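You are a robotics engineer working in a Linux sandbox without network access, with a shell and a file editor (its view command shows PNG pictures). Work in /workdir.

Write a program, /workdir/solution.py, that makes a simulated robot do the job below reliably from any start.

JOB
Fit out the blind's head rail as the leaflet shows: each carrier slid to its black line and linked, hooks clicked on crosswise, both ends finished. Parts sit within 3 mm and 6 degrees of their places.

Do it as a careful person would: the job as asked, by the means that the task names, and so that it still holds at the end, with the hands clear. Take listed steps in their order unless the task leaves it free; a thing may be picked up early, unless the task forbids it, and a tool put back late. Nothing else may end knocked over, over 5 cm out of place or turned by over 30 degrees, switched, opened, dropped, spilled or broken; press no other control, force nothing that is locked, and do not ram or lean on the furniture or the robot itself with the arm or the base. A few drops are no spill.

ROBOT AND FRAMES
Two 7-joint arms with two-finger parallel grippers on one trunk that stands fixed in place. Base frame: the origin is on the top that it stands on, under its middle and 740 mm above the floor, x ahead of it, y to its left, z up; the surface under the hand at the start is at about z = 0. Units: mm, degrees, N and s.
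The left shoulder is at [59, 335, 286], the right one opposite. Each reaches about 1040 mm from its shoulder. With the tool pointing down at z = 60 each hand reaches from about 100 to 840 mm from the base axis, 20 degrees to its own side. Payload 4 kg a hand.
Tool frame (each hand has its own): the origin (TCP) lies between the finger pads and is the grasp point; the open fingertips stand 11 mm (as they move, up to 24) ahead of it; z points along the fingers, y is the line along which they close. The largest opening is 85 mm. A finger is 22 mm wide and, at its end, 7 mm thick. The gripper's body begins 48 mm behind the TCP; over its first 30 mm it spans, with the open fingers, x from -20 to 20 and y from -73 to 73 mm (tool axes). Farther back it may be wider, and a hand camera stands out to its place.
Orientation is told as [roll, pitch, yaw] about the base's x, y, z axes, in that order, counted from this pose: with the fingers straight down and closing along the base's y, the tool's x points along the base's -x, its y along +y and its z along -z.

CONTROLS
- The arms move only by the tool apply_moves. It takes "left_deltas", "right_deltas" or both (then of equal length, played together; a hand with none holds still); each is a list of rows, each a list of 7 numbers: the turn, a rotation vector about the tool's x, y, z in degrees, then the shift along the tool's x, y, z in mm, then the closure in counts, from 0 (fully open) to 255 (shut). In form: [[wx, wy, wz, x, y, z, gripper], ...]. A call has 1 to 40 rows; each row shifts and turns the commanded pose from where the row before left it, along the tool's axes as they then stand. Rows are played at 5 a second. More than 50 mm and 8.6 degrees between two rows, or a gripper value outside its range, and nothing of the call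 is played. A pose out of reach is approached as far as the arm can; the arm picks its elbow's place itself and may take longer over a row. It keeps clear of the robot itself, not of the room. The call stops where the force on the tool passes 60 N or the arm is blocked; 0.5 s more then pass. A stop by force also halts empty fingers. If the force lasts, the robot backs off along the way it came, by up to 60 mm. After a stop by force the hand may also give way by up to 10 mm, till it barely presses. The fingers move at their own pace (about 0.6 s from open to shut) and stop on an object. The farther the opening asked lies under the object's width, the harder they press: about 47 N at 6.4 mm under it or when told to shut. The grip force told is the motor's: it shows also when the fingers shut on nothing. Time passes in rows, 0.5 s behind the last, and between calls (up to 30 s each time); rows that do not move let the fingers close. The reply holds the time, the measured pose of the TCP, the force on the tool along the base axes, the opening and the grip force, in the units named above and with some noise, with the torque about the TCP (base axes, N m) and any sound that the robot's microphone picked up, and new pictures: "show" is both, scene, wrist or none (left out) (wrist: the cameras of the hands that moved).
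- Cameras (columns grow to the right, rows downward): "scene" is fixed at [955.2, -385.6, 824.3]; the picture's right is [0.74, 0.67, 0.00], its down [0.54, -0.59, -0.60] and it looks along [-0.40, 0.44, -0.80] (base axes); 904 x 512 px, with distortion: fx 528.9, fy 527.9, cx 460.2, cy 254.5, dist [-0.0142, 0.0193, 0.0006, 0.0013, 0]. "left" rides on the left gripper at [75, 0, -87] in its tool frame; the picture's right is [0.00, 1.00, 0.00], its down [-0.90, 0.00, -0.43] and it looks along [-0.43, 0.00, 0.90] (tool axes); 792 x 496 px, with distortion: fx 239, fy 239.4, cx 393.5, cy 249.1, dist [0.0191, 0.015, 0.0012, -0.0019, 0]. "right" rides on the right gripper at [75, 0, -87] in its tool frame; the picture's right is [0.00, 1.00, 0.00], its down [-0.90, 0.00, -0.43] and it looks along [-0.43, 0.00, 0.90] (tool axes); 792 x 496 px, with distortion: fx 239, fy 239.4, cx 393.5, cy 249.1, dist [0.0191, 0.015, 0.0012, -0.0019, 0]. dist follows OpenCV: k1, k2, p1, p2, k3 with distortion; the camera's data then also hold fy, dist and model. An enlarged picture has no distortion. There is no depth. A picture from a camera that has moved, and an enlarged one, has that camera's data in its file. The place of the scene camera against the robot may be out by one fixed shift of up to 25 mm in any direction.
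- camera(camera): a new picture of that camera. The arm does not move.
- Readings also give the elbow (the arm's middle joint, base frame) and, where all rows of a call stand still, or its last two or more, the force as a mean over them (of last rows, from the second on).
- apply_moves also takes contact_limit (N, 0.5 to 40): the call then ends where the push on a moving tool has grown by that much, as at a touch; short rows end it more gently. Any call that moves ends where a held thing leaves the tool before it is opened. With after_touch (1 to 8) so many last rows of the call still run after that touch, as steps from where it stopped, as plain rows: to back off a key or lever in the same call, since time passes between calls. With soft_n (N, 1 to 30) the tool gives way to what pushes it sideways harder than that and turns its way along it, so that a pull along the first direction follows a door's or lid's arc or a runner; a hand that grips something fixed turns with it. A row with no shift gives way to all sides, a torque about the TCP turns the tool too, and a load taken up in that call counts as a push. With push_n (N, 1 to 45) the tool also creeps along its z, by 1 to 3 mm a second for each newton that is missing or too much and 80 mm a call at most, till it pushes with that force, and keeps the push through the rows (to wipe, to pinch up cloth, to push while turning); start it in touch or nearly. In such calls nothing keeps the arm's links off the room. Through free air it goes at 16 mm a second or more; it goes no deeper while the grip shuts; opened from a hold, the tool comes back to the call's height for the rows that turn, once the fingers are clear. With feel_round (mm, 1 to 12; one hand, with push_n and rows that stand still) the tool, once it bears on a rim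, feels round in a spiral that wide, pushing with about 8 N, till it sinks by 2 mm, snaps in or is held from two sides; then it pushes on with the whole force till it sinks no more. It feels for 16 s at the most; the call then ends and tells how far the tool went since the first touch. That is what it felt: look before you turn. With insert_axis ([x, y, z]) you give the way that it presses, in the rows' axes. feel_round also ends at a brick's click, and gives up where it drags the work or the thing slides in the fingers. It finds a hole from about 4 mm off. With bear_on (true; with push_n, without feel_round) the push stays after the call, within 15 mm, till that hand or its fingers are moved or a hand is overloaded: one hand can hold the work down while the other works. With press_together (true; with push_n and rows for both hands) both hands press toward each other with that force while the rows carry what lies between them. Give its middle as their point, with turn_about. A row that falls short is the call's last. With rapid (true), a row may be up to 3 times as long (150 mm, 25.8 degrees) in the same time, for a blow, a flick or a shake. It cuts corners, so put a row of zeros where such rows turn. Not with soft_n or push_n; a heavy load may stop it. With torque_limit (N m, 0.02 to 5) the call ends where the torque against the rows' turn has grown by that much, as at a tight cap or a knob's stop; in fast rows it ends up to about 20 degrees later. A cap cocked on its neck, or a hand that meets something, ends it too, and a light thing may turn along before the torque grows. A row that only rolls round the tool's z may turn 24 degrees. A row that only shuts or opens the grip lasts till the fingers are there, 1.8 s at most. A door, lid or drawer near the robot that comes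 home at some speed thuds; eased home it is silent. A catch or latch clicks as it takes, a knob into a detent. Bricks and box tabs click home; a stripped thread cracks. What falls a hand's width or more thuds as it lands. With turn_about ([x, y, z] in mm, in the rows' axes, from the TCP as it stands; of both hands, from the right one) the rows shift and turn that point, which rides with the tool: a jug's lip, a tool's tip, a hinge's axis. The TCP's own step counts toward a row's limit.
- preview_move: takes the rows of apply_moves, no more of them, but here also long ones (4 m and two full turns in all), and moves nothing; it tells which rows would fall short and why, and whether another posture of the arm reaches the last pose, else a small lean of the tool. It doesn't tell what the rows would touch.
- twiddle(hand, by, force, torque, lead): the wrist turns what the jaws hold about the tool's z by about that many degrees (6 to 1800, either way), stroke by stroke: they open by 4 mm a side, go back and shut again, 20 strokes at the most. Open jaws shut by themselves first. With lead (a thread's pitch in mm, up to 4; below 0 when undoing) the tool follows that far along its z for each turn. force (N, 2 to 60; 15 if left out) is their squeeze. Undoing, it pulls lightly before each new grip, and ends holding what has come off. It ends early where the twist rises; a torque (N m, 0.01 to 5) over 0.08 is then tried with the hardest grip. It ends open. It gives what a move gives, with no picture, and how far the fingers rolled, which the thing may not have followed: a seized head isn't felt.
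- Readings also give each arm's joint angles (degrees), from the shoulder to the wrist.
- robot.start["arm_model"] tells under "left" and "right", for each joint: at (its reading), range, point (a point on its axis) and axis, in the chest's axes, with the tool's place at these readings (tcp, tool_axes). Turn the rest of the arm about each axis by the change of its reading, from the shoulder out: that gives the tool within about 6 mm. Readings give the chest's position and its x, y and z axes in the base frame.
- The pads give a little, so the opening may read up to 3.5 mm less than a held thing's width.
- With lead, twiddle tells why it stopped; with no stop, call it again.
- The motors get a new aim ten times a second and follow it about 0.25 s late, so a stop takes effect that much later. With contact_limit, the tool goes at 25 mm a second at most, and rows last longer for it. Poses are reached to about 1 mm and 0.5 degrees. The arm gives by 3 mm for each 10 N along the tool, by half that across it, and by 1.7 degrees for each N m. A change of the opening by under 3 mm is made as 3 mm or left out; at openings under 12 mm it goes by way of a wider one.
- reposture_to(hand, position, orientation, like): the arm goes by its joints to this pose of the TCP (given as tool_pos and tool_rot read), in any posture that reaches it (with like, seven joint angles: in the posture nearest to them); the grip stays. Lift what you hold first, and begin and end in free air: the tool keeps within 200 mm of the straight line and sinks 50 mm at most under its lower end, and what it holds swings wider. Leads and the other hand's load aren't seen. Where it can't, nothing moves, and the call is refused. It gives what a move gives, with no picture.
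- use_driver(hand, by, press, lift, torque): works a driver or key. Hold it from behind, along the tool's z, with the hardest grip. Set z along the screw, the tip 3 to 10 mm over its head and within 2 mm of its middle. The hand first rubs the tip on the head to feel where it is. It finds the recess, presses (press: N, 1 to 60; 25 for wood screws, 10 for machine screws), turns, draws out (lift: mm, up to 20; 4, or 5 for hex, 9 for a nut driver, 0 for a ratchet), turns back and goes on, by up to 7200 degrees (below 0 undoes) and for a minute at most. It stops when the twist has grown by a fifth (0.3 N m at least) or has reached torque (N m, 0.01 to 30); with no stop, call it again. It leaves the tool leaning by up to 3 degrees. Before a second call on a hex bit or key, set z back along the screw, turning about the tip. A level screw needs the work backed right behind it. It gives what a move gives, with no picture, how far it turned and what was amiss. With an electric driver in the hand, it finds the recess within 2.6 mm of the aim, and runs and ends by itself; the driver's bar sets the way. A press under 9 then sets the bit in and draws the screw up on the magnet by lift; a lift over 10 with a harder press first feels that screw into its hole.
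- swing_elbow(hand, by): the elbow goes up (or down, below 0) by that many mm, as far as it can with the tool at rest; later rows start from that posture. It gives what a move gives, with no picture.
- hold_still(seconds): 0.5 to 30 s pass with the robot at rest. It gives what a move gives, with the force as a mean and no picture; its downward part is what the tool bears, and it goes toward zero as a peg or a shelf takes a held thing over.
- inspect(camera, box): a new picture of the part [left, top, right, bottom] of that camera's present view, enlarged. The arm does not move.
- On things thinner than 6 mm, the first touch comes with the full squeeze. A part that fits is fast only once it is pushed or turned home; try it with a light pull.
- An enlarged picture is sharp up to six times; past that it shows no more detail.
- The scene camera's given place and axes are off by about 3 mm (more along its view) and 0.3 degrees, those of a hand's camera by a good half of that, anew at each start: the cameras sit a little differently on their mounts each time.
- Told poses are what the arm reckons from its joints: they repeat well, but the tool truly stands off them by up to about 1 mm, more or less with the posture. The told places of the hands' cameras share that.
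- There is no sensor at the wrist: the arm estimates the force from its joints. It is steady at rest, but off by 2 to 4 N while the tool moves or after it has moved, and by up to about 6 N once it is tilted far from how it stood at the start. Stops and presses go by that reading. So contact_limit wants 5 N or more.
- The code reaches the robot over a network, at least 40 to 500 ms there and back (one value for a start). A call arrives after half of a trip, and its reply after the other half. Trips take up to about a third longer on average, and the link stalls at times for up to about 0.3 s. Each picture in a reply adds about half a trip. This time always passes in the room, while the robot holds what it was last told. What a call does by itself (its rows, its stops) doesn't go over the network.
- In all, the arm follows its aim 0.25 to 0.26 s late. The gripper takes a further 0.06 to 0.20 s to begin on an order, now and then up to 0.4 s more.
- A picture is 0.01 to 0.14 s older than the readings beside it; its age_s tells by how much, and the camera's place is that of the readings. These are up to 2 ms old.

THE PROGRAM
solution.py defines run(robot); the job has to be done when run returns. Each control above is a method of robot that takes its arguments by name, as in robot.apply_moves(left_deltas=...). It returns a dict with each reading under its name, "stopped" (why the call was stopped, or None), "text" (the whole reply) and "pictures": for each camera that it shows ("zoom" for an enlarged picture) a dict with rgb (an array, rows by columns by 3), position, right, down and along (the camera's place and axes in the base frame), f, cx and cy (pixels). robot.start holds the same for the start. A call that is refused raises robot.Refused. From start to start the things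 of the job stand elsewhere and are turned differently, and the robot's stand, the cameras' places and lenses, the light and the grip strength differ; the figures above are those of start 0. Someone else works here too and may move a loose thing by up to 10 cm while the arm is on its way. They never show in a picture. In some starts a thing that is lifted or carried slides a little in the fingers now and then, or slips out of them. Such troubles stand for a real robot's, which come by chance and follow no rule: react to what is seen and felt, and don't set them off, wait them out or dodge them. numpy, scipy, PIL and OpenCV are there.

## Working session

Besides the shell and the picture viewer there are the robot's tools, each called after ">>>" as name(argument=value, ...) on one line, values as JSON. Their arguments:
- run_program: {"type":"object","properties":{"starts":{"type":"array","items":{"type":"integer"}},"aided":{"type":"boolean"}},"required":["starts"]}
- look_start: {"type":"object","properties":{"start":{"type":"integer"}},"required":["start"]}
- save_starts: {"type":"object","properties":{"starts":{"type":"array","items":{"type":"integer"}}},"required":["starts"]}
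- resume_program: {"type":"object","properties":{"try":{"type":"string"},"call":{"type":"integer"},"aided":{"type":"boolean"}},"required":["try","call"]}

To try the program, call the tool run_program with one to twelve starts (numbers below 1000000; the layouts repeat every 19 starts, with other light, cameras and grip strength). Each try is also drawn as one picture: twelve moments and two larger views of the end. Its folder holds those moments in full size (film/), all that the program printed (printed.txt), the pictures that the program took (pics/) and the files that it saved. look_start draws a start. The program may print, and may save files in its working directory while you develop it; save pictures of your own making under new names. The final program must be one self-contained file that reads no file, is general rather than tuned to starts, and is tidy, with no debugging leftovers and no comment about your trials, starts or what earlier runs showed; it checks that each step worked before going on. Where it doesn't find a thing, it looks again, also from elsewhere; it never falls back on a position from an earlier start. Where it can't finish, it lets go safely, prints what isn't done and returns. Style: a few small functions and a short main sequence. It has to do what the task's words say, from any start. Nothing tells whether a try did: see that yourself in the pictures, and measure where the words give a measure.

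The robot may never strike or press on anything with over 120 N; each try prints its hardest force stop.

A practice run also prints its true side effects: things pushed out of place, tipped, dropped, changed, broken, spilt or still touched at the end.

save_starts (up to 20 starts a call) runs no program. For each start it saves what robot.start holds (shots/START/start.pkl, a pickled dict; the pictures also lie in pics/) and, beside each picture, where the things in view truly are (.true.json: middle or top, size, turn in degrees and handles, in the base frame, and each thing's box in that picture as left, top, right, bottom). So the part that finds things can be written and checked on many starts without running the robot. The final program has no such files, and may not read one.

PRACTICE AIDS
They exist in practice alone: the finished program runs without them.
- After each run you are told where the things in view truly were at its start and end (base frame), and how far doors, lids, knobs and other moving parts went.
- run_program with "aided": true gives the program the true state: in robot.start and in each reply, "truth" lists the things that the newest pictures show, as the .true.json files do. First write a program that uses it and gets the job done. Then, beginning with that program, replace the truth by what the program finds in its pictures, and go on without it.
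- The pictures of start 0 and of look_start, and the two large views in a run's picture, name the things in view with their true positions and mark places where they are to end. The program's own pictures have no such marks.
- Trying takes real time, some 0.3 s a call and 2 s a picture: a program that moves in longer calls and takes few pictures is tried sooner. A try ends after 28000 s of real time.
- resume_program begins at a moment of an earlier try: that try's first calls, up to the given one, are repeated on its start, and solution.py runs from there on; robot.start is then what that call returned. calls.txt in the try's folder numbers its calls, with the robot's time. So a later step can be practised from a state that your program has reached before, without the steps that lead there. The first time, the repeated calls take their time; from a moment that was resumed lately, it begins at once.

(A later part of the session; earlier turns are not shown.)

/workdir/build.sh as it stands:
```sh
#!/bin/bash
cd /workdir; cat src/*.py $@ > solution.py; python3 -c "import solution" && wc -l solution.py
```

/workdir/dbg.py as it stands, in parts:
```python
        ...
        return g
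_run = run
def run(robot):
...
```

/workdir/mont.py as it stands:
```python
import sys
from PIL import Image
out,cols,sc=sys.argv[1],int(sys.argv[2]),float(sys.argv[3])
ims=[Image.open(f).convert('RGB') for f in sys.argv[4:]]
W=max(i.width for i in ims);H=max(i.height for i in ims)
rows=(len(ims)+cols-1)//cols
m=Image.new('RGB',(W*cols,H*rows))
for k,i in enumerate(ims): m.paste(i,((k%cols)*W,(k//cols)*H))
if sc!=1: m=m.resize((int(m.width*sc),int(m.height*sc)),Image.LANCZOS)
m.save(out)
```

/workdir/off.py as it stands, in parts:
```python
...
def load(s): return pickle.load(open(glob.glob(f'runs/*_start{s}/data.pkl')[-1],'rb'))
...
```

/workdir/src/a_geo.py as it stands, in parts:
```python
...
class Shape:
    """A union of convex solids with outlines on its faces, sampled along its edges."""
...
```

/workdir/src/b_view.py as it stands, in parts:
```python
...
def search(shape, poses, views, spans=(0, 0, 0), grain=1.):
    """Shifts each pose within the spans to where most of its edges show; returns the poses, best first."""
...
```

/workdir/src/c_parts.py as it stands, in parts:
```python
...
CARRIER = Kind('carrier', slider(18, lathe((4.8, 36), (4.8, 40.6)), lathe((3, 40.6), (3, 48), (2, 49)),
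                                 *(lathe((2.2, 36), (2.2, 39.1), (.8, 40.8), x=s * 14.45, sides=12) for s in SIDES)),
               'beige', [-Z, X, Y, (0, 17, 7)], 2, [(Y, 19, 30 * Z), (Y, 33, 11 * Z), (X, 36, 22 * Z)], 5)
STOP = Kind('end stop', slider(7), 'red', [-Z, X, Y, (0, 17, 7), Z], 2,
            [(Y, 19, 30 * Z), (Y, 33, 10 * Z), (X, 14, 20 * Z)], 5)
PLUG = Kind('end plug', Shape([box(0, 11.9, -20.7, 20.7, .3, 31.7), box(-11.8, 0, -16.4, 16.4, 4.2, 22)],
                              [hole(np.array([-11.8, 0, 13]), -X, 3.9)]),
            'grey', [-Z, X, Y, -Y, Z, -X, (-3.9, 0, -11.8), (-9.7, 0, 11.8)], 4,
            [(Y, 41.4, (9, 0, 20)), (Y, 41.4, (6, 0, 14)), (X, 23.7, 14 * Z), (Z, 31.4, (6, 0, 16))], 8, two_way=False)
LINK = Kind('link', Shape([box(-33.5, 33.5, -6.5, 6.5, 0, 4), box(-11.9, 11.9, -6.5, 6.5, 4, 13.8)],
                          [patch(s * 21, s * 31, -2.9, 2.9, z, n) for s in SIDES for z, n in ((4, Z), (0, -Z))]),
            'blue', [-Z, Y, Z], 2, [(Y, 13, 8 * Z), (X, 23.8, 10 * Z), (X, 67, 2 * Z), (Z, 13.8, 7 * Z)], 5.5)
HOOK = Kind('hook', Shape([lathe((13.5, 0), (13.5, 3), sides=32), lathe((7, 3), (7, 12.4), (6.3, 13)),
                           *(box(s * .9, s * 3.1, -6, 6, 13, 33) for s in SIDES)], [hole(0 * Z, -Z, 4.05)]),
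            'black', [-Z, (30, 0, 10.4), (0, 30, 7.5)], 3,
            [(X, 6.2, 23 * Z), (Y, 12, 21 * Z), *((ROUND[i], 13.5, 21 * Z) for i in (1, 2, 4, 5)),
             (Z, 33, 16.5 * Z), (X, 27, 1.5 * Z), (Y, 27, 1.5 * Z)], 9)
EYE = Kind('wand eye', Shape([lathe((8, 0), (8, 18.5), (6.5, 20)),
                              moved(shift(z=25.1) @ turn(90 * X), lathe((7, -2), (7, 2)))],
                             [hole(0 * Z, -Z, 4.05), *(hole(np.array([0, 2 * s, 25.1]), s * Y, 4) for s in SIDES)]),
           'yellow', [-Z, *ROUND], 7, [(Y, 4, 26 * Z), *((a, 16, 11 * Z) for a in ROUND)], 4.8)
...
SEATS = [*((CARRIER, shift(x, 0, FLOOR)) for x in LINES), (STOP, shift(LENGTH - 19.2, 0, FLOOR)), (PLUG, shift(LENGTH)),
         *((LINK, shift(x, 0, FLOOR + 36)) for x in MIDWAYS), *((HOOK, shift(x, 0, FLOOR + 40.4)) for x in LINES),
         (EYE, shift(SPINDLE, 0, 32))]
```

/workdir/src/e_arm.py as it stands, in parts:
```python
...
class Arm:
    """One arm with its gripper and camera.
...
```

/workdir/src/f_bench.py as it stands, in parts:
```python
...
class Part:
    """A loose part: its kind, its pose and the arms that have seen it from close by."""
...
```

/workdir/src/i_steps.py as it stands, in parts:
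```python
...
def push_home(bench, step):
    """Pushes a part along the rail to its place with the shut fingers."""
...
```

```bash
cd /workdir; cat > lg.py <<'EOF'
import sys,re
run,a,b=sys.argv[1],int(sys.argv[2]),int(sys.argv[3]); pat=sys.argv[4] if len(sys.argv)>4 else ''
import glob
for l in open(glob.glob(f'runs/*{run}/log.txt')[-1]):
    m=re.match(r'\[(\d+)\]',l)
    if m and a<=int(m.group(1))<=b and re.search(pat,l):
        l=re.sub(r'\s+',' ',l).replace('[ ','[').replace(' ]',']').replace('-0. ','0 ').replace('-0.]','0]').replace('. ',' ').replace('.]',']')
        print(l[:150])
EOF
grep -n "TROUBLE" runs/022_*/log.txt | cut -c1-120; python3 lg.py 022_start81 22 100 | head -90
```

```text
runs/022_start81/log.txt:61:[55] TROUBLE do_step the rail is not where it was
runs/022_start81/log.txt:84:[79] TROUBLE do_step the carrier is not at its place
runs/022_start81/log.txt:101:[98] TROUBLE do_step the left arm fell short
runs/022_start81/log.txt:105:[99] TROUBLE survey the left arm fell short
runs/022_start81/log.txt:109:[100] TROUBLE survey the left arm fell short
runs/022_start81/log.txt:126:[119] TROUBLE do_step the left arm fell short
runs/022_start95/log.txt:326:[261] TROUBLE do_step the end stop is not at its place
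runs/022_start95/log.txt:386:[316] TROUBLE do_step the left arm fell short
runs/022_start95/log.txt:389:[317] TROUBLE make_safe the left arm fell short
runs/022_start95/log.txt:392:[318] TROUBLE make_safe the left arm fell short
runs/022_start95/log.txt:429:[357] TROUBLE do_step the left arm fell short
runs/022_start95/log.txt:432:[358] TROUBLE make_safe the left arm fell short
runs/022_start95/log.txt:435:[359] TROUBLE make_safe the left arm fell short
runs/022_start96/log.txt:396:[313] TROUBLE do_step the link does not go onto its pin
runs/022_start96/log.txt:518:[419] TROUBLE do_step no way was found to take the link
runs/022_start96/log.txt:605:[496] TROUBLE do_step a carrier is not at its line
runs/022_start96/log.txt:637:[530] TROUBLE do_step the hook did not come between the fingers
runs/022_start96/log.txt:668:[560] TROUBLE do_step a carrier is not at its line
runs/022_start96/log.txt:704:[595] TROUBLE do_step a carrier is not at its line
runs/022_start97/log.txt:209:[165] TROUBLE do_step the carrier is not where it was put
runs/022_start97/log.txt:229:[186] TROUBLE do_step the carrier is not where it was put
runs/022_start97/log.txt:316:[260] TROUBLE do_step the carrier is not where it was
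runs/022_start97/log.txt:330:[277] TROUBLE do_step no carrier was found
runs/022_start97/log.txt:350:[300] TROUBLE do_step the carrier is not where it was
runs/022_start97/log.txt:369:[322] TROUBLE do_step the carrier is not where it was
[22] stock [369.7 -232.3] [('ca', 634, 277, 27), ('ca', 480, 313, 31), ('ca', 453, 231, 30), ('ca', 574, 15, 26), ('ca', 509, 190, 30), ('st', 637, 78
[22] DO_STEP 0 
[22] plan carrier [574.3 15.7 26.2] right cost 1.0 w 19 tilt 18 -> FINAL 0 crowd 0.0 0.9s 
[23] r [575.3 -47.4 129.9] e [-0.5 -0.4 -1.3] 0.2 F [1.3 1.4 -0.8] w 85.1 p [613 65 -1] 
[25] r [520.8 47.8 130.7] e [0 -0.5 -0.5] 0.1 F [-1.9 -1.4 1.6] w 85.1 p [621 66 9] 
[26] seen carrier 0.74 [574.8 12.4 29.8] was [574.3 15.7 26.2] tilt 18 low -0.1 
[26] plan carrier [574.8 12.4 29.8] right cost 1.0 w 19 tilt 18 -> FINAL 0 crowd 0.0 0.1s 
[27] fingers 28.0 28.8 [-1.9 -1.3 1.7] 
[28] r [574.6 -4.8 112] e [-0.3 -0.1 0] 0.1 F [0.1 -0.8 -1.9] w 28.8 p [581 51 -57] DROP 85 
[29] r [574.4 -4.2 82.2] e [-0.5 0.5 -0.3] 0.1 F [0.1 0.2 0.7] w 28.8 p [575 48 -58] DROP 88 
[30] r [575.1 4.3 53.3] e [0.2 -0.3 -0.6] 0.1 F [0.8 -0.1 0.2] w 28.8 p [576 45 -59] DROP 86 
[31] fingers 0 18.9 [1 -0.3 0.6] 
[32] r [367.7 231.1 144.1] e [0 -0.6 0.1] 0.2 F [-0.9 -0.7 -1.5] w 18.9 p [668 76 151] 
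[33] r [367.9 230.9 74.4] e [0.2 -0.8 -0.5] 0.2 F [0.8 1.6 -1.2] w 18.9 p [654 67 151] 
[34] fit rail 0.84 [-3.7 1.4 0 0 0 -0.4] 
[34] STAND_UP 
[35] r [369.8 228.1 49.8] e [-0.1 0.1 -0.1] 0.2 F [-1.9 0.9 0.4] w 18.9 p [649 64 151] 
[36] fingers 28.0 27.5 [-2 1 0.6] 
[37] fingers 0 18.9 [-2 0.8 0.7] 
[38] r [369.6 227.6 53.1] e [-0.3 -0.4 -0.5] 0.1 F [-1.4 0.6 -0.2] w 18.9 p [648 64 151] 
[39] fit rail 0.81 [0.4 0 0 0 0 0] 
[39] fit carrier 0.7 [-0.8 -0.1 0 0 0 0] in rail [463 0.6 3.6] 
[40] r [370 201.3 53.5] e [0 -0.9 -0.1] 0.1 F [-0.8 2.4 -0.4] w 18.9 p [626 60 150] 
[41] fit rail 0.82 [-5.4 0.5 0 0 0 -0.1] 
[41] fit carrier 0.73 [0 0 0 0 0 0] in rail [441.8 0.6 3.9] 
[42] r [370.2 171.4 53.5] e [0.2 -0.3 -0.1] 0.2 F [0.1 0.7 -3.1] w 18.9 p [601 56 148] 
[43] fit rail 0.82 [0.2 0.5 0 0 0 0] 
[43] fit carrier 0.76 [0 0 0 0 0 0] in rail [412.1 0.2 4] 
[44] fingers 28.0 27.5 [-1.3 0.5 -2] 
[45] r [369.9 171.6 83.5] e [-0.1 -0.1 -0.1] 0.2 F [-2.3 1.8 -0.8] w 27.5 p [604 59 148] 
[45] PUSH_HOME 0 
[46] r [374.5 206.3 112.4] e [-0.4 0.1 0.4] 0.1 F [-0.7 1.2 0.8] w 27.5 p [674 81 143] 
[47] r [374.7 206.3 85.1] e [-0.2 0.1 -0.2] 0.1 F [0.2 -0.1 0.6] w 27.5 p [669 77 142] 
[48] fingers 0 0.0 [0.1 -0.2 0.7] 
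[49] fit rail 0.76 [-0.2 -1.3 0 0 0 0.2] 
[49] fit carrier 0.81 [0.3 0 0 0 0 0] in rail [412.3 0 3.1] 
[50] r [374 75.5 44.7] e [-0.5 0.2 -0.6] 0.1 F [-0.6 0.7 -0.5] w 0.0 p [563 57 131] 
[51] fit rail 0.71 [-3.3 0.1 0 0 0 -0.3] 
[51] fit carrier 0.82 [3 -0.4 0 0 0 0] in rail [290.3 -0.4 3.1] 
[52] r [374.9 -50.3 45.7] e [-0.4 -0.3 0.4] 0.2 F [-0.3 4.4 4.1] w 0.0 p [480 48 120] 
[53] fit rail 0.62 [10.1 0.5 0 0 0 -0.4] 
[53] fit carrier 0.77 [-10.4 0 0 0 0 0] in rail [155 0 3.1] 
[54] r [374.4 -146.3 44.6] e [-0.3 0.1 -0.7] 0.1 F [-0.5 0.3 -0.3] w 0.0 p [430 42 110] 
[55] fit rail 0.39 [8.5 -1 0 0 0 -0.4] 
[55] TROUBLE do_step the rail is not where it was 
[55] MAKE_SAFE 
[55] SURVEY 
[56] r [228.7 -600.4 299] e [-1.3 -0.4 -1] 0.2 F [-0.1 0.5 -1.6] w 0.0 p [453 72 0] 
[57] l [590.7 273.9 335.2] e [0.3 -0.2 0.2] 0.3 F [0.8 -0.1 -0.1] w 85.1 p [642 90 -7] 
[58] fingers 85.2 85.1 [0.9 0.2 0] 
[61] l [305.1 274.4 335.3] e [-0.3 0.3 0.3] 0.1 F [0.1 -0.2 -1.4] w 85.1 p [438 79 -14] 
[62] fingers 85.2 85.1 [0 -0.1 -1.5] 
[65] l [230.6 600.3 300.6] e [0.6 0.3 0.6] 0.3 F [0.4 0.8 -1.3] w 85.1 p [450 72 0] 
[66] r [591 -273.6 333.3] e [0.6 0.5 -1.7] 0.4 F [-1.5 0.8 -0.8] w 0.0 p [646 90 7] 
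[67] fingers 85.2 85.1 [-1.6 0.7 -0.6] 
[70] r [305.5 -274.8 334.4] e [0.1 -0.7 -0.6] 0.5 F [-0.1 -1 1.1] w 85.1 p [439 79 13] 
[71] fingers 85.2 85.1 [0.2 -1.1 1.4] 
[73] stock [369.5 -278.6] [('ca', 634, 277, 27), ('ca', 481, 313, 32), ('ca', 449, 229, 33), ('ca', 507, 190, 34), ('st', 637, 78, 6), ('li', 360, -31
[73] DO_STEP 0 
[73] PUSH_HOME 0 
[74] r [230.2 -601 299.3] e [0.2 -1 -0.7] 0.4 F [-0.8 1 -0.4] w 85.1 p [455 72 0] 
[75] l [370.8 -185.6 111.9] e [0.1 -0.9 -0.1] 0.3 F [0.5 0.6 -1.7] w 85.1 p [621 65 31] 
[76] l [371.4 -184.6 85.7] e [0.7 0.1 -0.2] 0.3 F [1.8 0.7 0.2] w 85.1 p [615 61 31] 
[77] fingers 0 0.0 [1.9 0.8 0.2] 
[78] fit rail 0.56 [-0.3 -0.7 0 0 0 -0.5] 
[78] fit carrier 0.4 [-6.7 -0.1 0 0 0 0] in rail [52.3 -0.1 3.1] 
[79] l [371.9 -180 90.7] e [0.9 -0.4 -0.1] 0.3 F [0.6 -0.3 -0.1] w 0.0 p [613 61 31] 
[79] TROUBLE do_step the carrier is not at its place 
[79] MAKE_SAFE 
[79] SURVEY 
[80] l [583 196.5 334.5] e [0.2 0.7 -0.5] 0.4 F [0.3 0 -0.4] w 0.0 p [647 90 -14] 
[81] fingers 85.2 85.1 [0.3 -0.1 -0.5] 
[84] l [298.4 196.1 334.3] e [0.6 0.3 -0.7] 0.3 F [0.4 1.1 -0.2] w 85.1 p [451 79 -30] 
[85] fingers 85.2 85.1 [0.3 1.2 -0.4] 
[88] l [229.6 600 299.7] e [-0.4 0 -0.3] 0.1 F [0.4 -0.3 -1.1] w 85.1 p [451 72 1] 
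[89] r [582.7 -195.7 334.4] e [-0.1 0.1 -0.6] 0.1 F [0.3 0.7 0.3] w 85.1 p [652 91 15] 
[90] fingers 85.2 85.1 [0.2 0.9 0] 
[93] r [297.7 -196.6 335.5] e [-0.1 -0.8 0.5] 0.2 F [2 -1.1 -1.8] w 85.1 p [454 79 30] 
[94] fingers 85.2 85.1 [1.9 -1 -1.7] 
[96] stock [369.2 -280] [('ca', 634, 276, 28), ('ca', 480, 313, 31), ('ca', 509, 190, 30), ('ca', 453, 231, 30), ('st', 636, 79, 5), ('li', 553, -301,
[96] DO_STEP 0 
[96] PUSH_HOME 0 
[97] r [230 -600.8 299.8] e [0 -0.8 -0.2] 0.1 F [-0.6 1.3 -1] w 85.1 p [454 72 0] 
[98] l [516.5 43.1 155.2] e [146.2 235.8 43.2] 34.2 F [-0.3 0.3 -1] w 85.1 p [569 62 24] DROP 153 
[98] TROUBLE do_step the left arm fell short 
[98] MAKE_SAFE 
[98] SURVEY 
[99] l [583.8 245.4 343.5] e [6.2 57 8.5] 6.9 F [-0.3 -0.5 -1] w 85.1 p [646 91 -17] DROP 82 
[99] TROUBLE survey the left arm fell short 
[99] MAKE_SAFE 
```

```bash
cd /workdir; ls runs/022_start81/ | grep -E "_(49|51|53|55|78)_"; cd runs/022_start81; python3 ../../mont.py /tmp/m.jpg 2 0.9 v*_51_rail.jpg v*_53_rail.jpg v*_55_rail.jpg v*_78_carrier.jpg; cd ../..; python3 lg.py 022_start81 99 120; python3 lg.py 022_start95 308 318
```

```text
v009_49_rail.jpg
v010_49_carrier.jpg
v011_51_rail.jpg
v012_51_carrier.jpg
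v013_53_rail.jpg
v014_53_carrier.jpg
v015_55_rail.jpg
v016_78_rail.jpg
v017_78_carrier.jpg
[99] l [583.8 245.4 343.5] e [6.2 57 8.5] 6.9 F [-0.3 -0.5 -1] w 85.1 p [646 91 -17] DROP 82 
[99] TROUBLE survey the left arm fell short 
[99] MAKE_SAFE 
[99] SURVEY 
[100] l [604.4 232.7 336.6] e [1.1 11.3 1.6] 1.5 F [1.3 0.1 -1] w 85.1 p [659 92 -12] DROP 82 
[100] TROUBLE survey the left arm fell short 
[100] MAKE_SAFE 
[100] SURVEY 
[101] l [599.7 259.1 336] e [0.5 2.1 1] 0.3 F [0 0.1 -1] w 85.1 p [650 91 -8] DROP 86 
[102] fingers 85.2 85.1 [0 0.1 -1.1] 
[105] l [314 257.4 335.1] e [-0.2 0.4 0.1] 0.3 F [1.2 -0.3 -0.7] w 85.1 p [445 79 -18] DROP 77 
[106] fingers 85.2 85.1 [1.1 -0.4 -0.7] 
[109] l [229.3 599.6 300.9] e [-0.7 -0.4 0.9] 0.1 F [0 -0.6 -0.3] w 85.1 p [451 72 1] DROP 155 
[110] r [599.7 -257 334.7] e [0.5 0 -0.3] 0.3 F [0.9 0.3 1.8] w 85.1 p [657 92 8] 
[111] fingers 85.2 85.1 [0.8 0.2 1.9] 
[114] r [313.8 -257.4 335] e [-0.4 -0.4 0] 0.1 F [0.4 1.2 -1.3] w 85.1 p [448 79 16] 
[115] fingers 85.2 85.1 [0.5 1 -1.3] 
[117] stock [369.4 -279.6] [('ca', 635, 277, 28), ('ca', 481, 314, 32), ('ca', 449, 229, 31), ('ca', 507, 190, 30), ('st', 636, 79, 5), ('li', 552, -3
[117] DO_STEP 0 
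[117] PUSH_HOME 0 
[118] r [230 -600.6 299.3] e [0 -0.6 -0.7] 0.2 F [0.1 0.2 1.1] w 85.1 p [454 72 0] 
[119] l [517.1 42.8 155] e [146.5 235.1 43] 34.5 F [-0.1 -0.5 -0.1] w 85.1 p [570 62 24] DROP 167 
[119] TROUBLE do_step the left arm fell short 
[119] MAKE_SAFE 
[120] l [190.5 613.1 308] e [-39.5 13.1 8] 6.7 F [-0.1 -0.5 -1.4] w 85.1 p [452 74 2] DROP 156 
[309] l [536.3 127 129.9] e [-0.2 -0.4 1.2] 0.2 F [2.3 -0.3 0.9] w 85.3 p [542 56 7] DROP 77 
[310] seen end plug 0.63 [590 161.8 24.2] was [590 160 23.7] tilt 0 low 8.3 
[310] plan end plug [590 161.8 24.2] left cost 1.0 w 41.4 tilt 0 -> FINAL 0 crowd 0.0 0.2s 
[311] fingers 50.4 50.4 [2.3 -0.4 0.9] 
[312] l [581 161.5 113.1] e [0.3 -0.1 1.1] 0.2 F [1.6 -1 0.9] w 50.4 p [564 56 -19] DROP 59 
[313] l [580.6 161.2 73.6] e [-0.1 -0.4 0.6] 0.2 F [1.5 -0.5 1.9] w 50.4 p [556 51 -19] DROP 60 
[314] l [580.9 161.7 42.9] e [0 0 -0.1] 0.2 F [2.9 0.3 2.9] w 50.4 p [551 47 -19] DROP 62 
[315] fingers 0 42.1 [2.7 0.2 2.8] 
[316] l [551.6 50.9 144.6] e [128.6 208.1 0.6] 60.0 F [1.1 -0.7 0.4] w 42.1 p [590 63 -61] DROP 172 
[316] TROUBLE do_step the left arm fell short 
[316] MAKE_SAFE 
[317] l [638.2 188.5 144.1] e [57.3 26.8 0.1] 11.9 F [1.1 -1.2 -0.7] w 42.1 p [616 66 -3] DROP 179 
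[317] TROUBLE make_safe the left arm fell short 
[317] MAKE_SAFE 
[318] l [591.3 169.7 143.7] e [10.4 8 -0.3] 2.7 F [2.6 -0.7 -0.1] w 42.1 p [579 61 -15] DROP 192 
[318] TROUBLE make_safe the left arm fell short 
[318] MAKE_SAFE 
```

View /tmp/m.jpg

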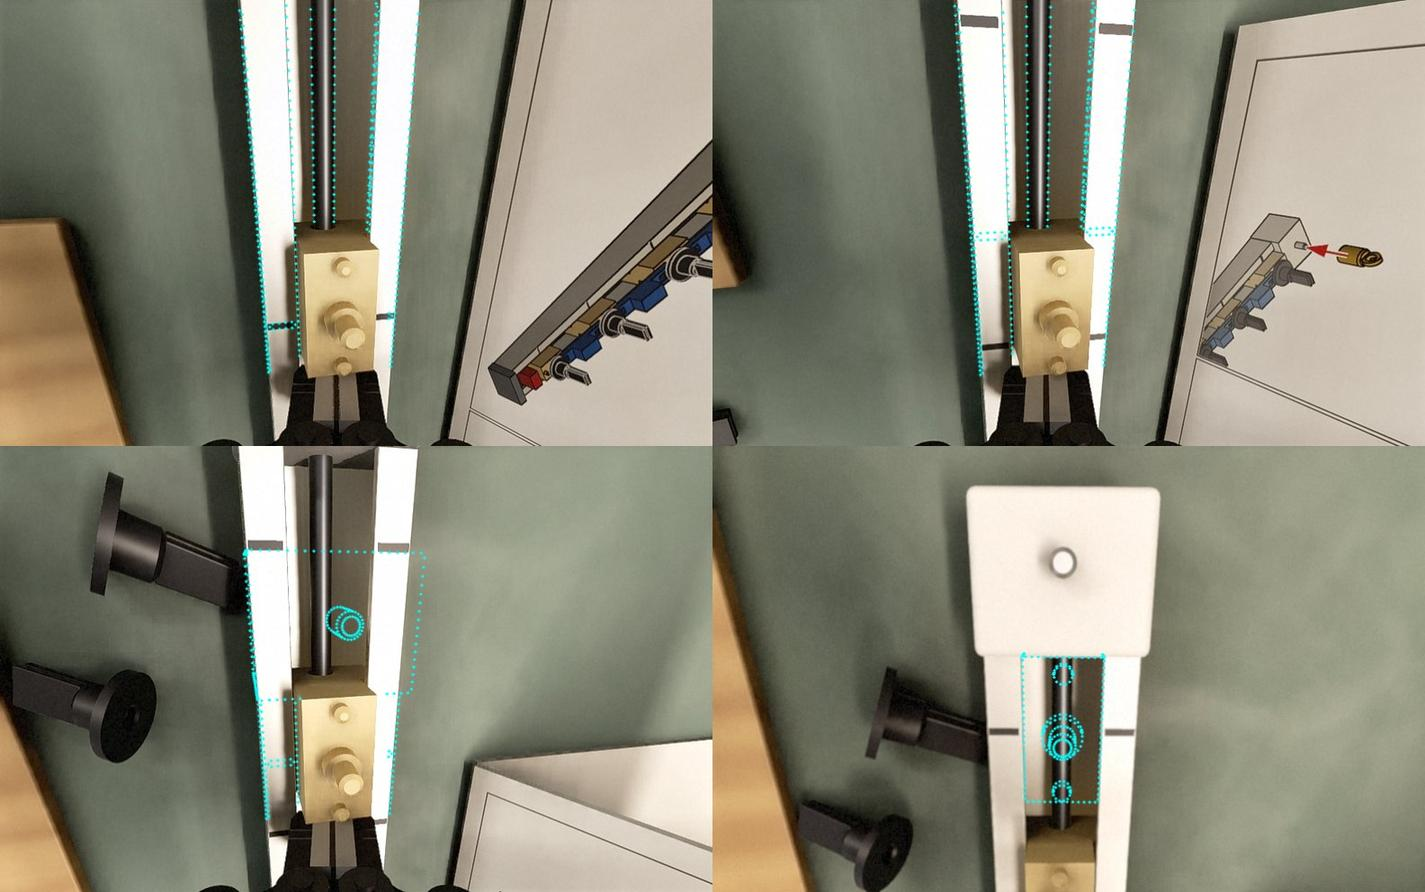

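```bash
cd /workdir; python3 - <<'EOF'
import re,glob
for f in sorted(glob.glob('runs/022_*/log.txt')):
    print(f); on=False; out=''
    for l in open(f):
        if 'PUSH_HOME' in l: on=True; print(out); out=l.strip()+': '; continue
        if 'DO_STEP' in l or 'TROUBLE' in l: on=False
        if not on: continue
        m=re.search(r' ([lr]) \[.*F \[(.*?)\] w 0',l)
        if m: out+=m.group(1)+' F(%s) '%','.join('%.0f'%float(x) for x in m.group(2).split())+('STOP ' if 'STOP' in l else '')
        m=re.search(r'fit rail (\S+) \[(.*?)\]',l)
        if m: v=m.group(2).split(); out+=f'R{m.group(1)}:{v[0]}/{v[1]} '
        m=re.search(r'fit (carrier|stop|plug) (\S+).*in rail \[(.*?)\]',l)
        if m: out+=f'x={m.group(3).split()[0]}({m.group(2)}) | '
    print(out)
EOF
python3 lg.py 022_start97 128 165 | cut -c1-110 | grep -v fingers
```

```text
runs/022_start81/log.txt

[45] PUSH_HOME 0: R0.76:-0.2/-1.3 x=412.3(0.81) | r F(-1,1,-0) R0.71:-3.3/0.1 x=290.3(0.82) | r F(-0,4,4) R0.62:10.1/0.5 x=155.(0.77) | r F(-0,0,-0) R0.39:8.5/-1. 
[73] PUSH_HOME 0: R0.56:-0.3/-0.7 x=52.3(0.4) | l F(1,-0,-0) 
[96] PUSH_HOME 0: 
[117] PUSH_HOME 0: 
runs/022_start95/log.txt

[45] PUSH_HOME 0: R0.83:-0./-0.5 x=412.(0.76) | r F(0,0,0) R0.81:0.2/0.9 x=286.6(0.81) | r F(0,-0,0) R0.82:-0.1/0.5 x=161.5(0.81) | r F(2,0,1) R0.66:-0.1/0.4 x=58.9(0.81) | r F(2,0,2) R0.71:-0.1/-0.2 x=55.1(0.78) | r F(2,0,1) 
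[90] PUSH_HOME 1: r F(2,1,2) r F(1,-0,1) R0.8:-0./2. x=412.2(0.8) | r F(0,1,1) R0.82:0.3/0. x=286.8(0.77) | r F(2,0,0) R0.82:0.1/0.7 x=162.1(0.79) | r F(0,-0,1) R0.81:-0.2/-0. x=140.6(0.8) | r F(0,0,1) R0.82:0./-0.1 x=135.9(0.78) | r F(1,0,2) 
[128] PUSH_HOME 2: R0.85:-0.3/0.2 x=412.1(0.76) | l F(1,-1,1) R0.82:0.3/0.5 x=286.6(0.77) | l F(-0,-1,1) R0.8:0.1/0.5 x=220.8(0.8) | l F(1,-2,1) R0.83:-0.1/-0.1 x=217.(0.79) | l F(1,-0,0) 
[162] PUSH_HOME 3: R0.83:-0.4/0. x=412.1(0.82) | l F(2,-2,1) R0.81:0.4/0.3 x=301.5(0.82) | l F(1,-1,2) R0.79:0./0.5 x=298.7(0.79) | l F(0,1,-0) 
[194] PUSH_HOME 4: R0.86:-0.2/-0.2 x=412.4(0.8) | l F(1,-1,1) R0.84:-0./0.9 x=382.7(0.82) | l F(0,-1,0) R0.82:0.1/-0.1 x=379.1(0.8) | l F(1,0,-1) 
[256] PUSH_HOME 5: R0.86:-0.3/0.9 x=398.4(0.95) | l F(2,0,0) 
[278] PUSH_HOME 5: R0.65:1.9/-0.6 x=412.4(0.81) | r F(1,0,3) STOP R0.72:-0./-0. x=413.3(0.81) | r F(2,1,2) STOP R0.73:0.1/0.1 x=412.3(0.83) | r F(2,-1,5) R0.81:-0.5/0.3 x=411.2(0.81) | r F(1,1,2) 
runs/022_start96/log.txt

[45] PUSH_HOME 0: R0.77:2.3/-0.7 x=411.6(0.79) | l F(-0,1,2) R0.67:-1.6/0.1 x=288.3(0.77) | l F(0,2,1) R0.77:0.3/0.1 x=163.1(0.79) | l F(0,2,1) R0.57:-0.2/-0.1 x=59.2(0.79) | l F(-0,2,1) R0.62:-0./0. x=55.3(0.79) | l F(-0,-1,-0) 
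[82] PUSH_HOME 1: R0.79:0.1/-0.4 x=412.4(0.82) | l F(0,1,2) R0.67:-0.7/0.4 x=287.6(0.79) | l F(0,1,1) R0.7:-0.4/-0.1 x=162.8(0.79) | l F(0,1,1) R0.7:-0.3/-0.3 x=140.4(0.78) | l F(0,0,0) R0.68:-0.2/0.1 x=135.7(0.78) | l F(0,-1,-1) 
[118] PUSH_HOME 2: R0.77:0.2/-0.7 x=412.6(0.81) | l F(-0,2,1) R0.65:-1.1/0.4 x=288.6(0.79) | l F(-1,1,0) R0.66:-0.4/0.1 x=221.2(0.78) | l F(-1,0,1) R0.67:0.1/-0.2 x=216.8(0.78) | l F(-1,-2,-0) 
[152] PUSH_HOME 3: R0.81:-0.1/-0.3 x=412.2(0.8) | l F(-0,3,5) R0.72:-11.8/0.2 x=314.4(0.77) | l F(1,3,5) R0.71:-3./0.4 x=305.5(0.78) | l F(1,2,4) R0.69:-1.5/0. x=299.5(0.78) | l F(0,2,4) R0.71:-1.4/-0.2 x=299.6(0.76) | l F(-0,3,4) R0.69:-0./-0.1 x=299.1(0.79) | l F(-0,3,3) R0.67:-0.5/0.1 x=298.7(0.77) | l F(0,-0,-1) 
[206] PUSH_HOME 4: R0.83:-0.3/-0.3 x=412.4(0.82) | l F(0,1,2) R0.71:-1.3/-0.5 x=384.4(0.8) | l F(0,2,4) R0.66:-0./-0.2 x=379.9(0.79) | l F(0,-1,0) 
[238] PUSH_HOME 5: R0.79:-0./0.1 x=412.(0.83) | l F(1,1,2) R0.73:-0.9/0.1 x=411.(0.85) | l F(0,-1,-0) 
[282] PUSH_HOME 6: R0.89:0.1/-0.5 x=432.6(0.54) | r F(-4,2,-1) R0.9:-1.6/0.1 x=429.5(0.73) | r F(-4,0,-1) 
runs/022_start97/log.txt

[50] PUSH_HOME 0: R0.86:-0.1/-0.9 x=412.9(0.82) | l F(-0,-0,2) R0.84:-0.2/0.4 x=289.5(0.8) | l F(-1,-0,1) R0.84:0.1/0.4 x=165.(0.81) | l F(0,-0,1) R0.65:-0.1/-0. x=60.4(0.8) | l F(0,-0,2) R0.72:-0.1/-0.1 x=55.5(0.82) | l F(-0,-1,1) 
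[87] PUSH_HOME 1: R0.86:-0.2/-1.1 x=413.4(0.84) | l F(-1,1,0) R0.84:-0.2/0.1 x=288.8(0.85) | l F(1,-1,1) R0.85:0./0.1 x=164.5(0.82) | l F(-0,0,3) R0.83:-0./0.3 x=140.8(0.8) | l F(0,1,2) R0.84:0./0.1 x=136.7(0.84) | l F(1,-1,1) 
[123] PUSH_HOME 2: R0.86:0./-1.1 x=413.3(0.82) | l F(-0,0,1) R0.84:-0.2/0.4 x=288.5(0.88) | l F(0,-1,1) R0.85:0.1/-0. x=221.6(0.82) | l F(0,-0,1) R0.84:-0.1/0.1 x=218.(0.81) | l F(-0,-1,0) 
[157] PUSH_HOME 3: R0.75:-0.2/-0.6 x=413.1(0.8) | l F(2,1,6) R0.7:19.3/2. x=312.4(0.54) | l F(1,1,6) R0.66:10.8/-0.2 x=297.2(0.34) | 
[182] PUSH_HOME 3: R0.81:1.4/2.1 x=311.(0.34) | 
[246] PUSH_HOME 3: R0.61:0./-2.7 x=411.9(0.8) | r F(-1,-1,0) R0.62:-0.1/2.4 x=301.6(0.65) | r F(-1,-0,-1) R0.62:0.1/0. x=297.5(0.66) | r F(-0,-0,-0) 
[128] l [441.6 102.7 45.9] e [0.2 -0.3 0.1] 0.3 F [-0.3 0.2 1.3] w 0.0 p [451 35 61] 
[129] fit rail 0.84 [-0.2 0.4 0 0 0 0] 
[129] fit carrier 0.88 [0.2 0 0 0 0 0] in rail [288.5 0 3.1] 
[130] l [439.2 35.4 46.2] e [-0.2 -0.2 0.3] 0.2 F [0 -0.9 1.3] w 0.0 p [487 40 53] 
[131] fit rail 0.85 [0.1 0 0 0 0 0] 
[131] fit carrier 0.82 [0.6 -0.3 0 0 0 0] in rail [221.6 -0.3 3.1] 
[132] l [439.1 31.5 45.5] e [-0.1 -0.3 -0.4] 0.2 F [0.1 -0.3 0.9] w 0.0 p [490 40 52] 
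[133] fit rail 0.84 [-0.1 0.1 0 0 0 0] 
[133] fit carrier 0.81 [1 -0.3 0 0 0 0] in rail [218 -0.3 3.1] 
[134] l [439.3 36.4 50.5] e [0 -0.3 -0.3] 0.2 F [-0.2 -1.3 0] w 0.0 p [488 40 53] 
[134] DO_STEP 3 
[134] plan carrier [597.7 94.3 32.8] left cost 1.2 w 19 tilt 0 -> FINAL 0 crowd 0.0 0.1s 
[135] l [544.5 62.1 137.4] e [0.3 0.4 -0.4] 0.3 F [0.4 -1.1 2] w 0.0 p [578 61 1] 
[137] l [598.6 157.9 137.9] e [-0.6 1 0.1] 0.3 F [-0.7 -1.8 0.9] w 0.0 p [589 62 12] 
[138] seen carrier 0.67 [597.8 94.7 32.6] was [597.7 94.3 32.8] tilt 0 low 8.0 
[138] plan carrier [597.8 94.7 32.6] left cost 1.2 w 19 tilt 0 -> FINAL 0 crowd 0.0 0.1s 
[140] l [598 95 111.2] e [0.2 0.2 -0.8] 0.3 F [-0.6 -0.5 1.3] w 28.1 p [604 62 77] 
[141] l [597.9 95.5 87.7] e [0.1 0.7 -0.3] 0.4 F [0.8 -1 2.7] w 28.1 p [599 59 77] 
[142] l [597.3 94.5 57.6] e [-0.5 -0.2 -0.4] 0.4 F [-0.2 -2.3 2.1] w 28.1 p [594 55 77] 
[144] l [443.6 250 143.2] e [-0.9 0.4 -0.8] 0.1 F [1.4 -0.6 1.3] w 18.8 p [425 46 79] 
[145] l [444.9 250.1 74.7] e [0.4 0.5 -0.1] 0.2 F [-1 -1 2.1] w 18.8 p [404 34 79] 
[146] fit rail 0.85 [0.2 -0.7 0 0 0 0] 
[146] STAND_UP 
[147] l [445 250.6 50] e [-0.1 0.8 0.2] 0.2 F [-0.9 0.2 3.2] w 18.8 p [399 30 79] 
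[150] l [444.9 250.1 53.1] e [-0.2 0.3 -0.6] 0.2 F [-0.6 -0.5 0.8] w 18.8 p [400 30 80] 
[151] fit rail 0.82 [-0.4 0 0 0 0 0] 
[151] fit carrier 0.73 [-0.6 -0.1 0 0 0 0] in rail [464.8 -0.2 3.4] 
[152] l [443.8 222.6 53.3] e [-0.4 -0.5 -0.4] 0.2 F [0.2 -0.2 1.1] w 18.8 p [406 31 76] 
[153] fit rail 0.82 [0.2 0.9 0 0 0 -0.2] 
[153] fit carrier 0.79 [0 0.1 0 0 0 0] in rail [437.4 0.6 3.6] 
[154] l [443.7 198.2 53.5] e [-0.2 -0.1 -0.2] 0.2 F [-0.5 -0.8 0.9] w 18.8 p [413 32 72] 
[155] fit rail 0.81 [0.2 0.3 0 0 0 -0.1] 
[155] fit carrier 0.79 [0 0 0 0 0 0] in rail [412.9 0.4 3.7] 
[157] l [444 197.9 84.1] e [0.2 -0.4 0.4] 0.2 F [-0.9 -0.8 0.8] w 27.7 p [420 37 72] 
[157] PUSH_HOME 3 
[158] l [450.5 233.7 111.9] e [0.1 0.1 -0.1] 0.1 F [0.1 -0.9 2.6] w 28.1 p [483 58 80] 
[159] l [450.7 233.8 85.5] e [0.3 0.2 0.2] 0.2 F [0.3 -0.7 3.3] w 27.7 p [477 54 81] 
[161] fit rail 0.75 [-0.2 -0.6 0 0 0 0.1] 
[161] fit carrier 0.8 [0.3 0.1 0 0 0 0] in rail [413.1 0.1 3.1] 
[162] l [446.9 116.8 45.6] e [0 0.2 0.3] 0.2 F [2.2 1.3 6.5] w 0.0 p [505 52 70] 
[163] fit rail 0.7 [19.3 2 0 0 0 -0.4] 
[163] fit carrier 0.54 [10.4 -0.2 0 0 0 0] in rail [312.4 -0.2 3.1] 
[164] l [447.8 136.7 45.8] e [0.3 0.9 0.5] 0.2 F [1 0.9 5.9] w 0.0 p [497 51 72] 
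[165] fit rail 0.66 [10.8 -0.2 0 0 0 0.1] 
[165] fit carrier 0.34 [-4.8 -0.1 0 0 0 0] in rail [297.2 -0.1 3.1] 
[165] TROUBLE do_step the carrier is not where it was put 
[165] MAKE_SAFE 
[165] SURVEY 
```

```bash
cd /workdir; cat > res.py <<'EOF'
"""res.py RUN CALL STEP LAST [extra.py]: dev build that restores the state saved at CALL and does steps STEP..LAST"""
import sys,pickle,base64,zlib,json,os,numpy as np
run,call,step,last=sys.argv[1],int(sys.argv[2]),int(sys.argv[3]),int(sys.argv[4])
d=pickle.load(open(f'runs/{run}/state{call}.pkl','rb'))
for a in d['arms']:
    j=json.load(open(f"runs/{run}/pics/000_{a['side']}.json")); a['lens']={k:j[k] for k in('f','cx','cy')}
blob=base64.b64encode(zlib.compress(pickle.dumps(d))).decode()
open('/tmp/res_state.py','w').write(f'''
import base64 as _b64, zlib as _z
def _restore(robot):
    d = _pickle.loads(_z.decompress(_b64.b64decode("{blob}")))
    K = {{k.name: k for k in (CARRIER, STOP, PLUG, LINK, HOOK, EYE)}}
    arms = []
    for x in d['arms']:
        a = Arm.__new__(Arm); a.__dict__.update(x); a.robot, a.load, a.text = robot, None, ''; a.lens['rgb'] = np.zeros((496, 792, 3), np.uint8); arms.append(a)
    it = iter(arms); _A = globals()['Arm']; globals()['Arm'] = lambda r, s: next(it)
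    b = _Bench(robot); globals()['Arm'] = _A
    b.rail, b.leaflet, b.table, b.fitted, b.setbacks = d['rail'], d['leaflet'], np.float32(d['table']), d['fitted'], d['setbacks']
    b.boards = [(Shape(x, step=4), T) for x, T in d['boards']]; b.loose = [Part(K[k], T) for k, T in d['loose']]; b.busy = b.arms[d['busy']]
    _B[0] = b; _calls[0] = {call}
    return b
_Bench = Bench
def _run(robot):
    global SEATS, Bench, survey, do_step
    b = _restore(robot); Bench = lambda r: b
    if 'extra' in globals(): return extra(b)
    _sv, _do, first = survey, do_step, [{os.environ.get('SURVEY','0')=='0'}]
    def survey(bench):
        if not first[0]: _sv(bench)
        first[0] = False
    def do_step(bench, step):
        if {step} <= step <= {last}: _do(bench, step)
    _main(robot)
''')
os.system('./build.sh dbg.py /tmp/res_state.py '+' '.join(sys.argv[5:])+'; rm -f log.txt')
EOF
sed -i 's/^_run = run$/_run = _main = run/' dbg.py
cat > /tmp/ex.py <<'EOF'
def extra(b):
    arm=b.arms[0]; robot=arm.robot
    real=robot._r.apply_moves
    class R:
        def __getattr__(s,n): return getattr(robot,n)
        def apply_moves(s,**k):
            if 'left_deltas' in k and len(k['left_deltas'])>5: print('PREVIEW',len(k['left_deltas']),robot._r.preview_move(left_deltas=k['left_deltas'])['text'][:900])
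            r=robot.apply_moves(**k)
            if 'left_deltas' in k: print(r['text'][:900])
            return r
    arm.robot=R()
    print(arm.joints, arm.elbow)
    try: push_home(b,0)
    except Trouble as e: print(e)
EOF
python3 res.py 022_start81 96 0 0 /tmp/ex.py; python3 - <<'EOF'
import pickle
s=pickle.load(open('/workdir/shots/5/start.pkl','rb')); print(s['arm_model']['left'])
EOF
```

```text
1406 solution.py
{'at': [1.92, 17.99, -33.84, 81.37, 9.95, 83.63, 144.28], 'range': [[-175.0, 175.0], [-126.0, 126.0], [-175.0, 175.0], [2.0, 145.0], [-175.0, 175.0], [-117.0, 117.0], [-175.0, 175.0]], 'point': [[60.0, 330.0, -128.3], [60.2, 335.4, 0.0], [125.3, 339.6, 200.1], [186.7, 332.2, 401.3], [351.7, 206.6, 379.3], [437.2, 145.2, 367.6], [437.1, 145.0, 200.1]], 'axis': [[0.0, 0.0, -1.0], [0.0334, 0.9994, 0.0], [0.3086, -0.0103, 0.9511], [0.5571, 0.8124, -0.172], [0.8085, -0.5779, -0.1109], [0.5815, 0.8136, -0.0003], [-0.0001, -0.0003, -1.0]], 'slides': [False, False, False, False, False, False, False], 'tcp': [437.1, 145.0, 58.1], 'tool_axes': [[-1.0, -0.0029, 0.0001], [-0.0029, 1.0, -0.0003], [-0.0001, -0.0003, -1.0]]}
```

>>> resume_program(try="022_start81", call=96)

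```text
start 81: the program ran to its end; ended at 208 s after 3 calls; force stops 0; side effects: none; picture: runs/023_start81/film.png
truly, at the start (base frame, mm): blind head rail middle [370.0, -20.0, 22.0], turned 90.0 degrees; slat carrier middle [635.0, 275.0, 28.0], turned 81.0 degrees; slat carrier middle [508.0, 188.0, 33.0], turned -78.0 degrees; slat carrier middle [452.0, 227.0, 33.0], turned 23.0 degrees; slat carrier middle [482.0, 310.0, 33.0], turned -136.0 degrees; slat carrier middle [576.0, 13.0, 30.0], turned 68.0 degrees; red end stop middle [638.0, 77.0, 7.0], turned -170.0 degrees; grey end plug middle [572.0, 215.0, 24.0], turned 90.0 degrees; blue spacer link middle [555.0, -302.0, 15.0], turned 95.0 degrees; blue spacer link middle [361.0, -319.0, 7.0], turned -175.0 degrees; blue spacer link middle [562.0, -191.0, 15.0], turned -115.0 degrees; blue spacer link middle [565.0, -110.0, 15.0], turned -148.0 degrees; black slat hook middle [498.0, -338.0, 25.0], turned 91.0 degrees; black slat hook middle [508.0, -236.0, 16.0], turned -6.0 degrees; black slat hook middle [410.0, -223.0, 9.0], turned 98.0 degrees; black slat hook middle [442.0, -188.0, 8.0], turned -17.0 degrees
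truly, at the end (base frame, mm): blind head rail middle [373.0, -66.0, 22.0], turned 89.0 degrees; slat carrier middle [635.0, 275.0, 28.0], turned 81.0 degrees; slat carrier middle [508.0, 188.0, 33.0], turned -78.0 degrees; slat carrier middle [452.0, 227.0, 33.0], turned 23.0 degrees; slat carrier middle [482.0, 310.0, 33.0], turned -136.0 degrees; slat carrier middle [372.0, -175.0, 28.0], turned -91.0 degrees; red end stop middle [638.0, 77.0, 7.0], turned -170.0 degrees; grey end plug middle [572.0, 215.0, 24.0], turned 90.0 degrees; blue spacer link middle [555.0, -302.0, 15.0], turned 95.0 degrees; blue spacer link middle [361.0, -319.0, 7.0], turned -175.0 degrees; blue spacer link middle [562.0, -191.0, 15.0], turned -115.0 degrees; blue spacer link middle [565.0, -110.0, 15.0], turned -148.0 degrees; black slat hook middle [498.0, -338.0, 25.0], turned 91.0 degrees; black slat hook middle [508.0, -236.0, 16.0], turned -6.0 degrees; black slat hook middle [410.0, -223.0, 9.0], turned 98.0 degrees; black slat hook middle [442.0, -188.0, 8.0], turned -17.0 degrees
[43.7, -13.3, 90.3, 106.9, 13.8, 73.6, -14.4] [3.1, 401.0, 696.9]
PREVIEW 29 left hand would fall short: row 21, 22, 23, 24, 25, 26, 27, 28 (row 21: joint 1 at its end (1 is at the shoulder); short by 22.0 mm and 3.0 degrees; another posture of the arm reaches the last pose)
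clock: 207.4
left_tool_pos: [517.5, 43.2, 154.2]
left_tool_rot: [0.2, 0.1, 123.6]
left_contact_force: [1.0, -0.5, -1.0]
left_moment: [0.14, 0.21, 0.11]
left_width: 85.1
left_finger_force: 0.0
left_joint angles: [175.2, -66.4, 94.2, 81.4, 65.9, 89.4, -19.2]
left_elbow: [443.0, 350.0, 460.0]
left hand out of reach, approached as far as the arm can: row 21 (row 21: joint 1 at its end (1 is at the shoulder); short by 22.0 mm and 3.0 degrees)
right_tool_pos: [230.5, -600.1, 299.5]
right_tool_rot: [0.0, -0.2, 123.2]
right_contact_force: [0.2, 0.6, -0.5]
right_moment: [-0.04, -0.02, 0.0]
right_width: 85.1
right_finger_force: 0.0
right_joint angles: [-49.5, 2.7, 9.0, 105.3, -0.4, 72.2, 1.8]
right_elbow: [69.0, -349.0, 706.0]
left joints allow a turn about the tool's z of: [190.0, -150.0]
chest position: [-0.0, 0.1, 285.8]
chest axes: [[1.0, 0.0, 0.0], [0.0, 1.0, 0.0], [0.0, 0.0, 1.0]]
the left arm fell short
```

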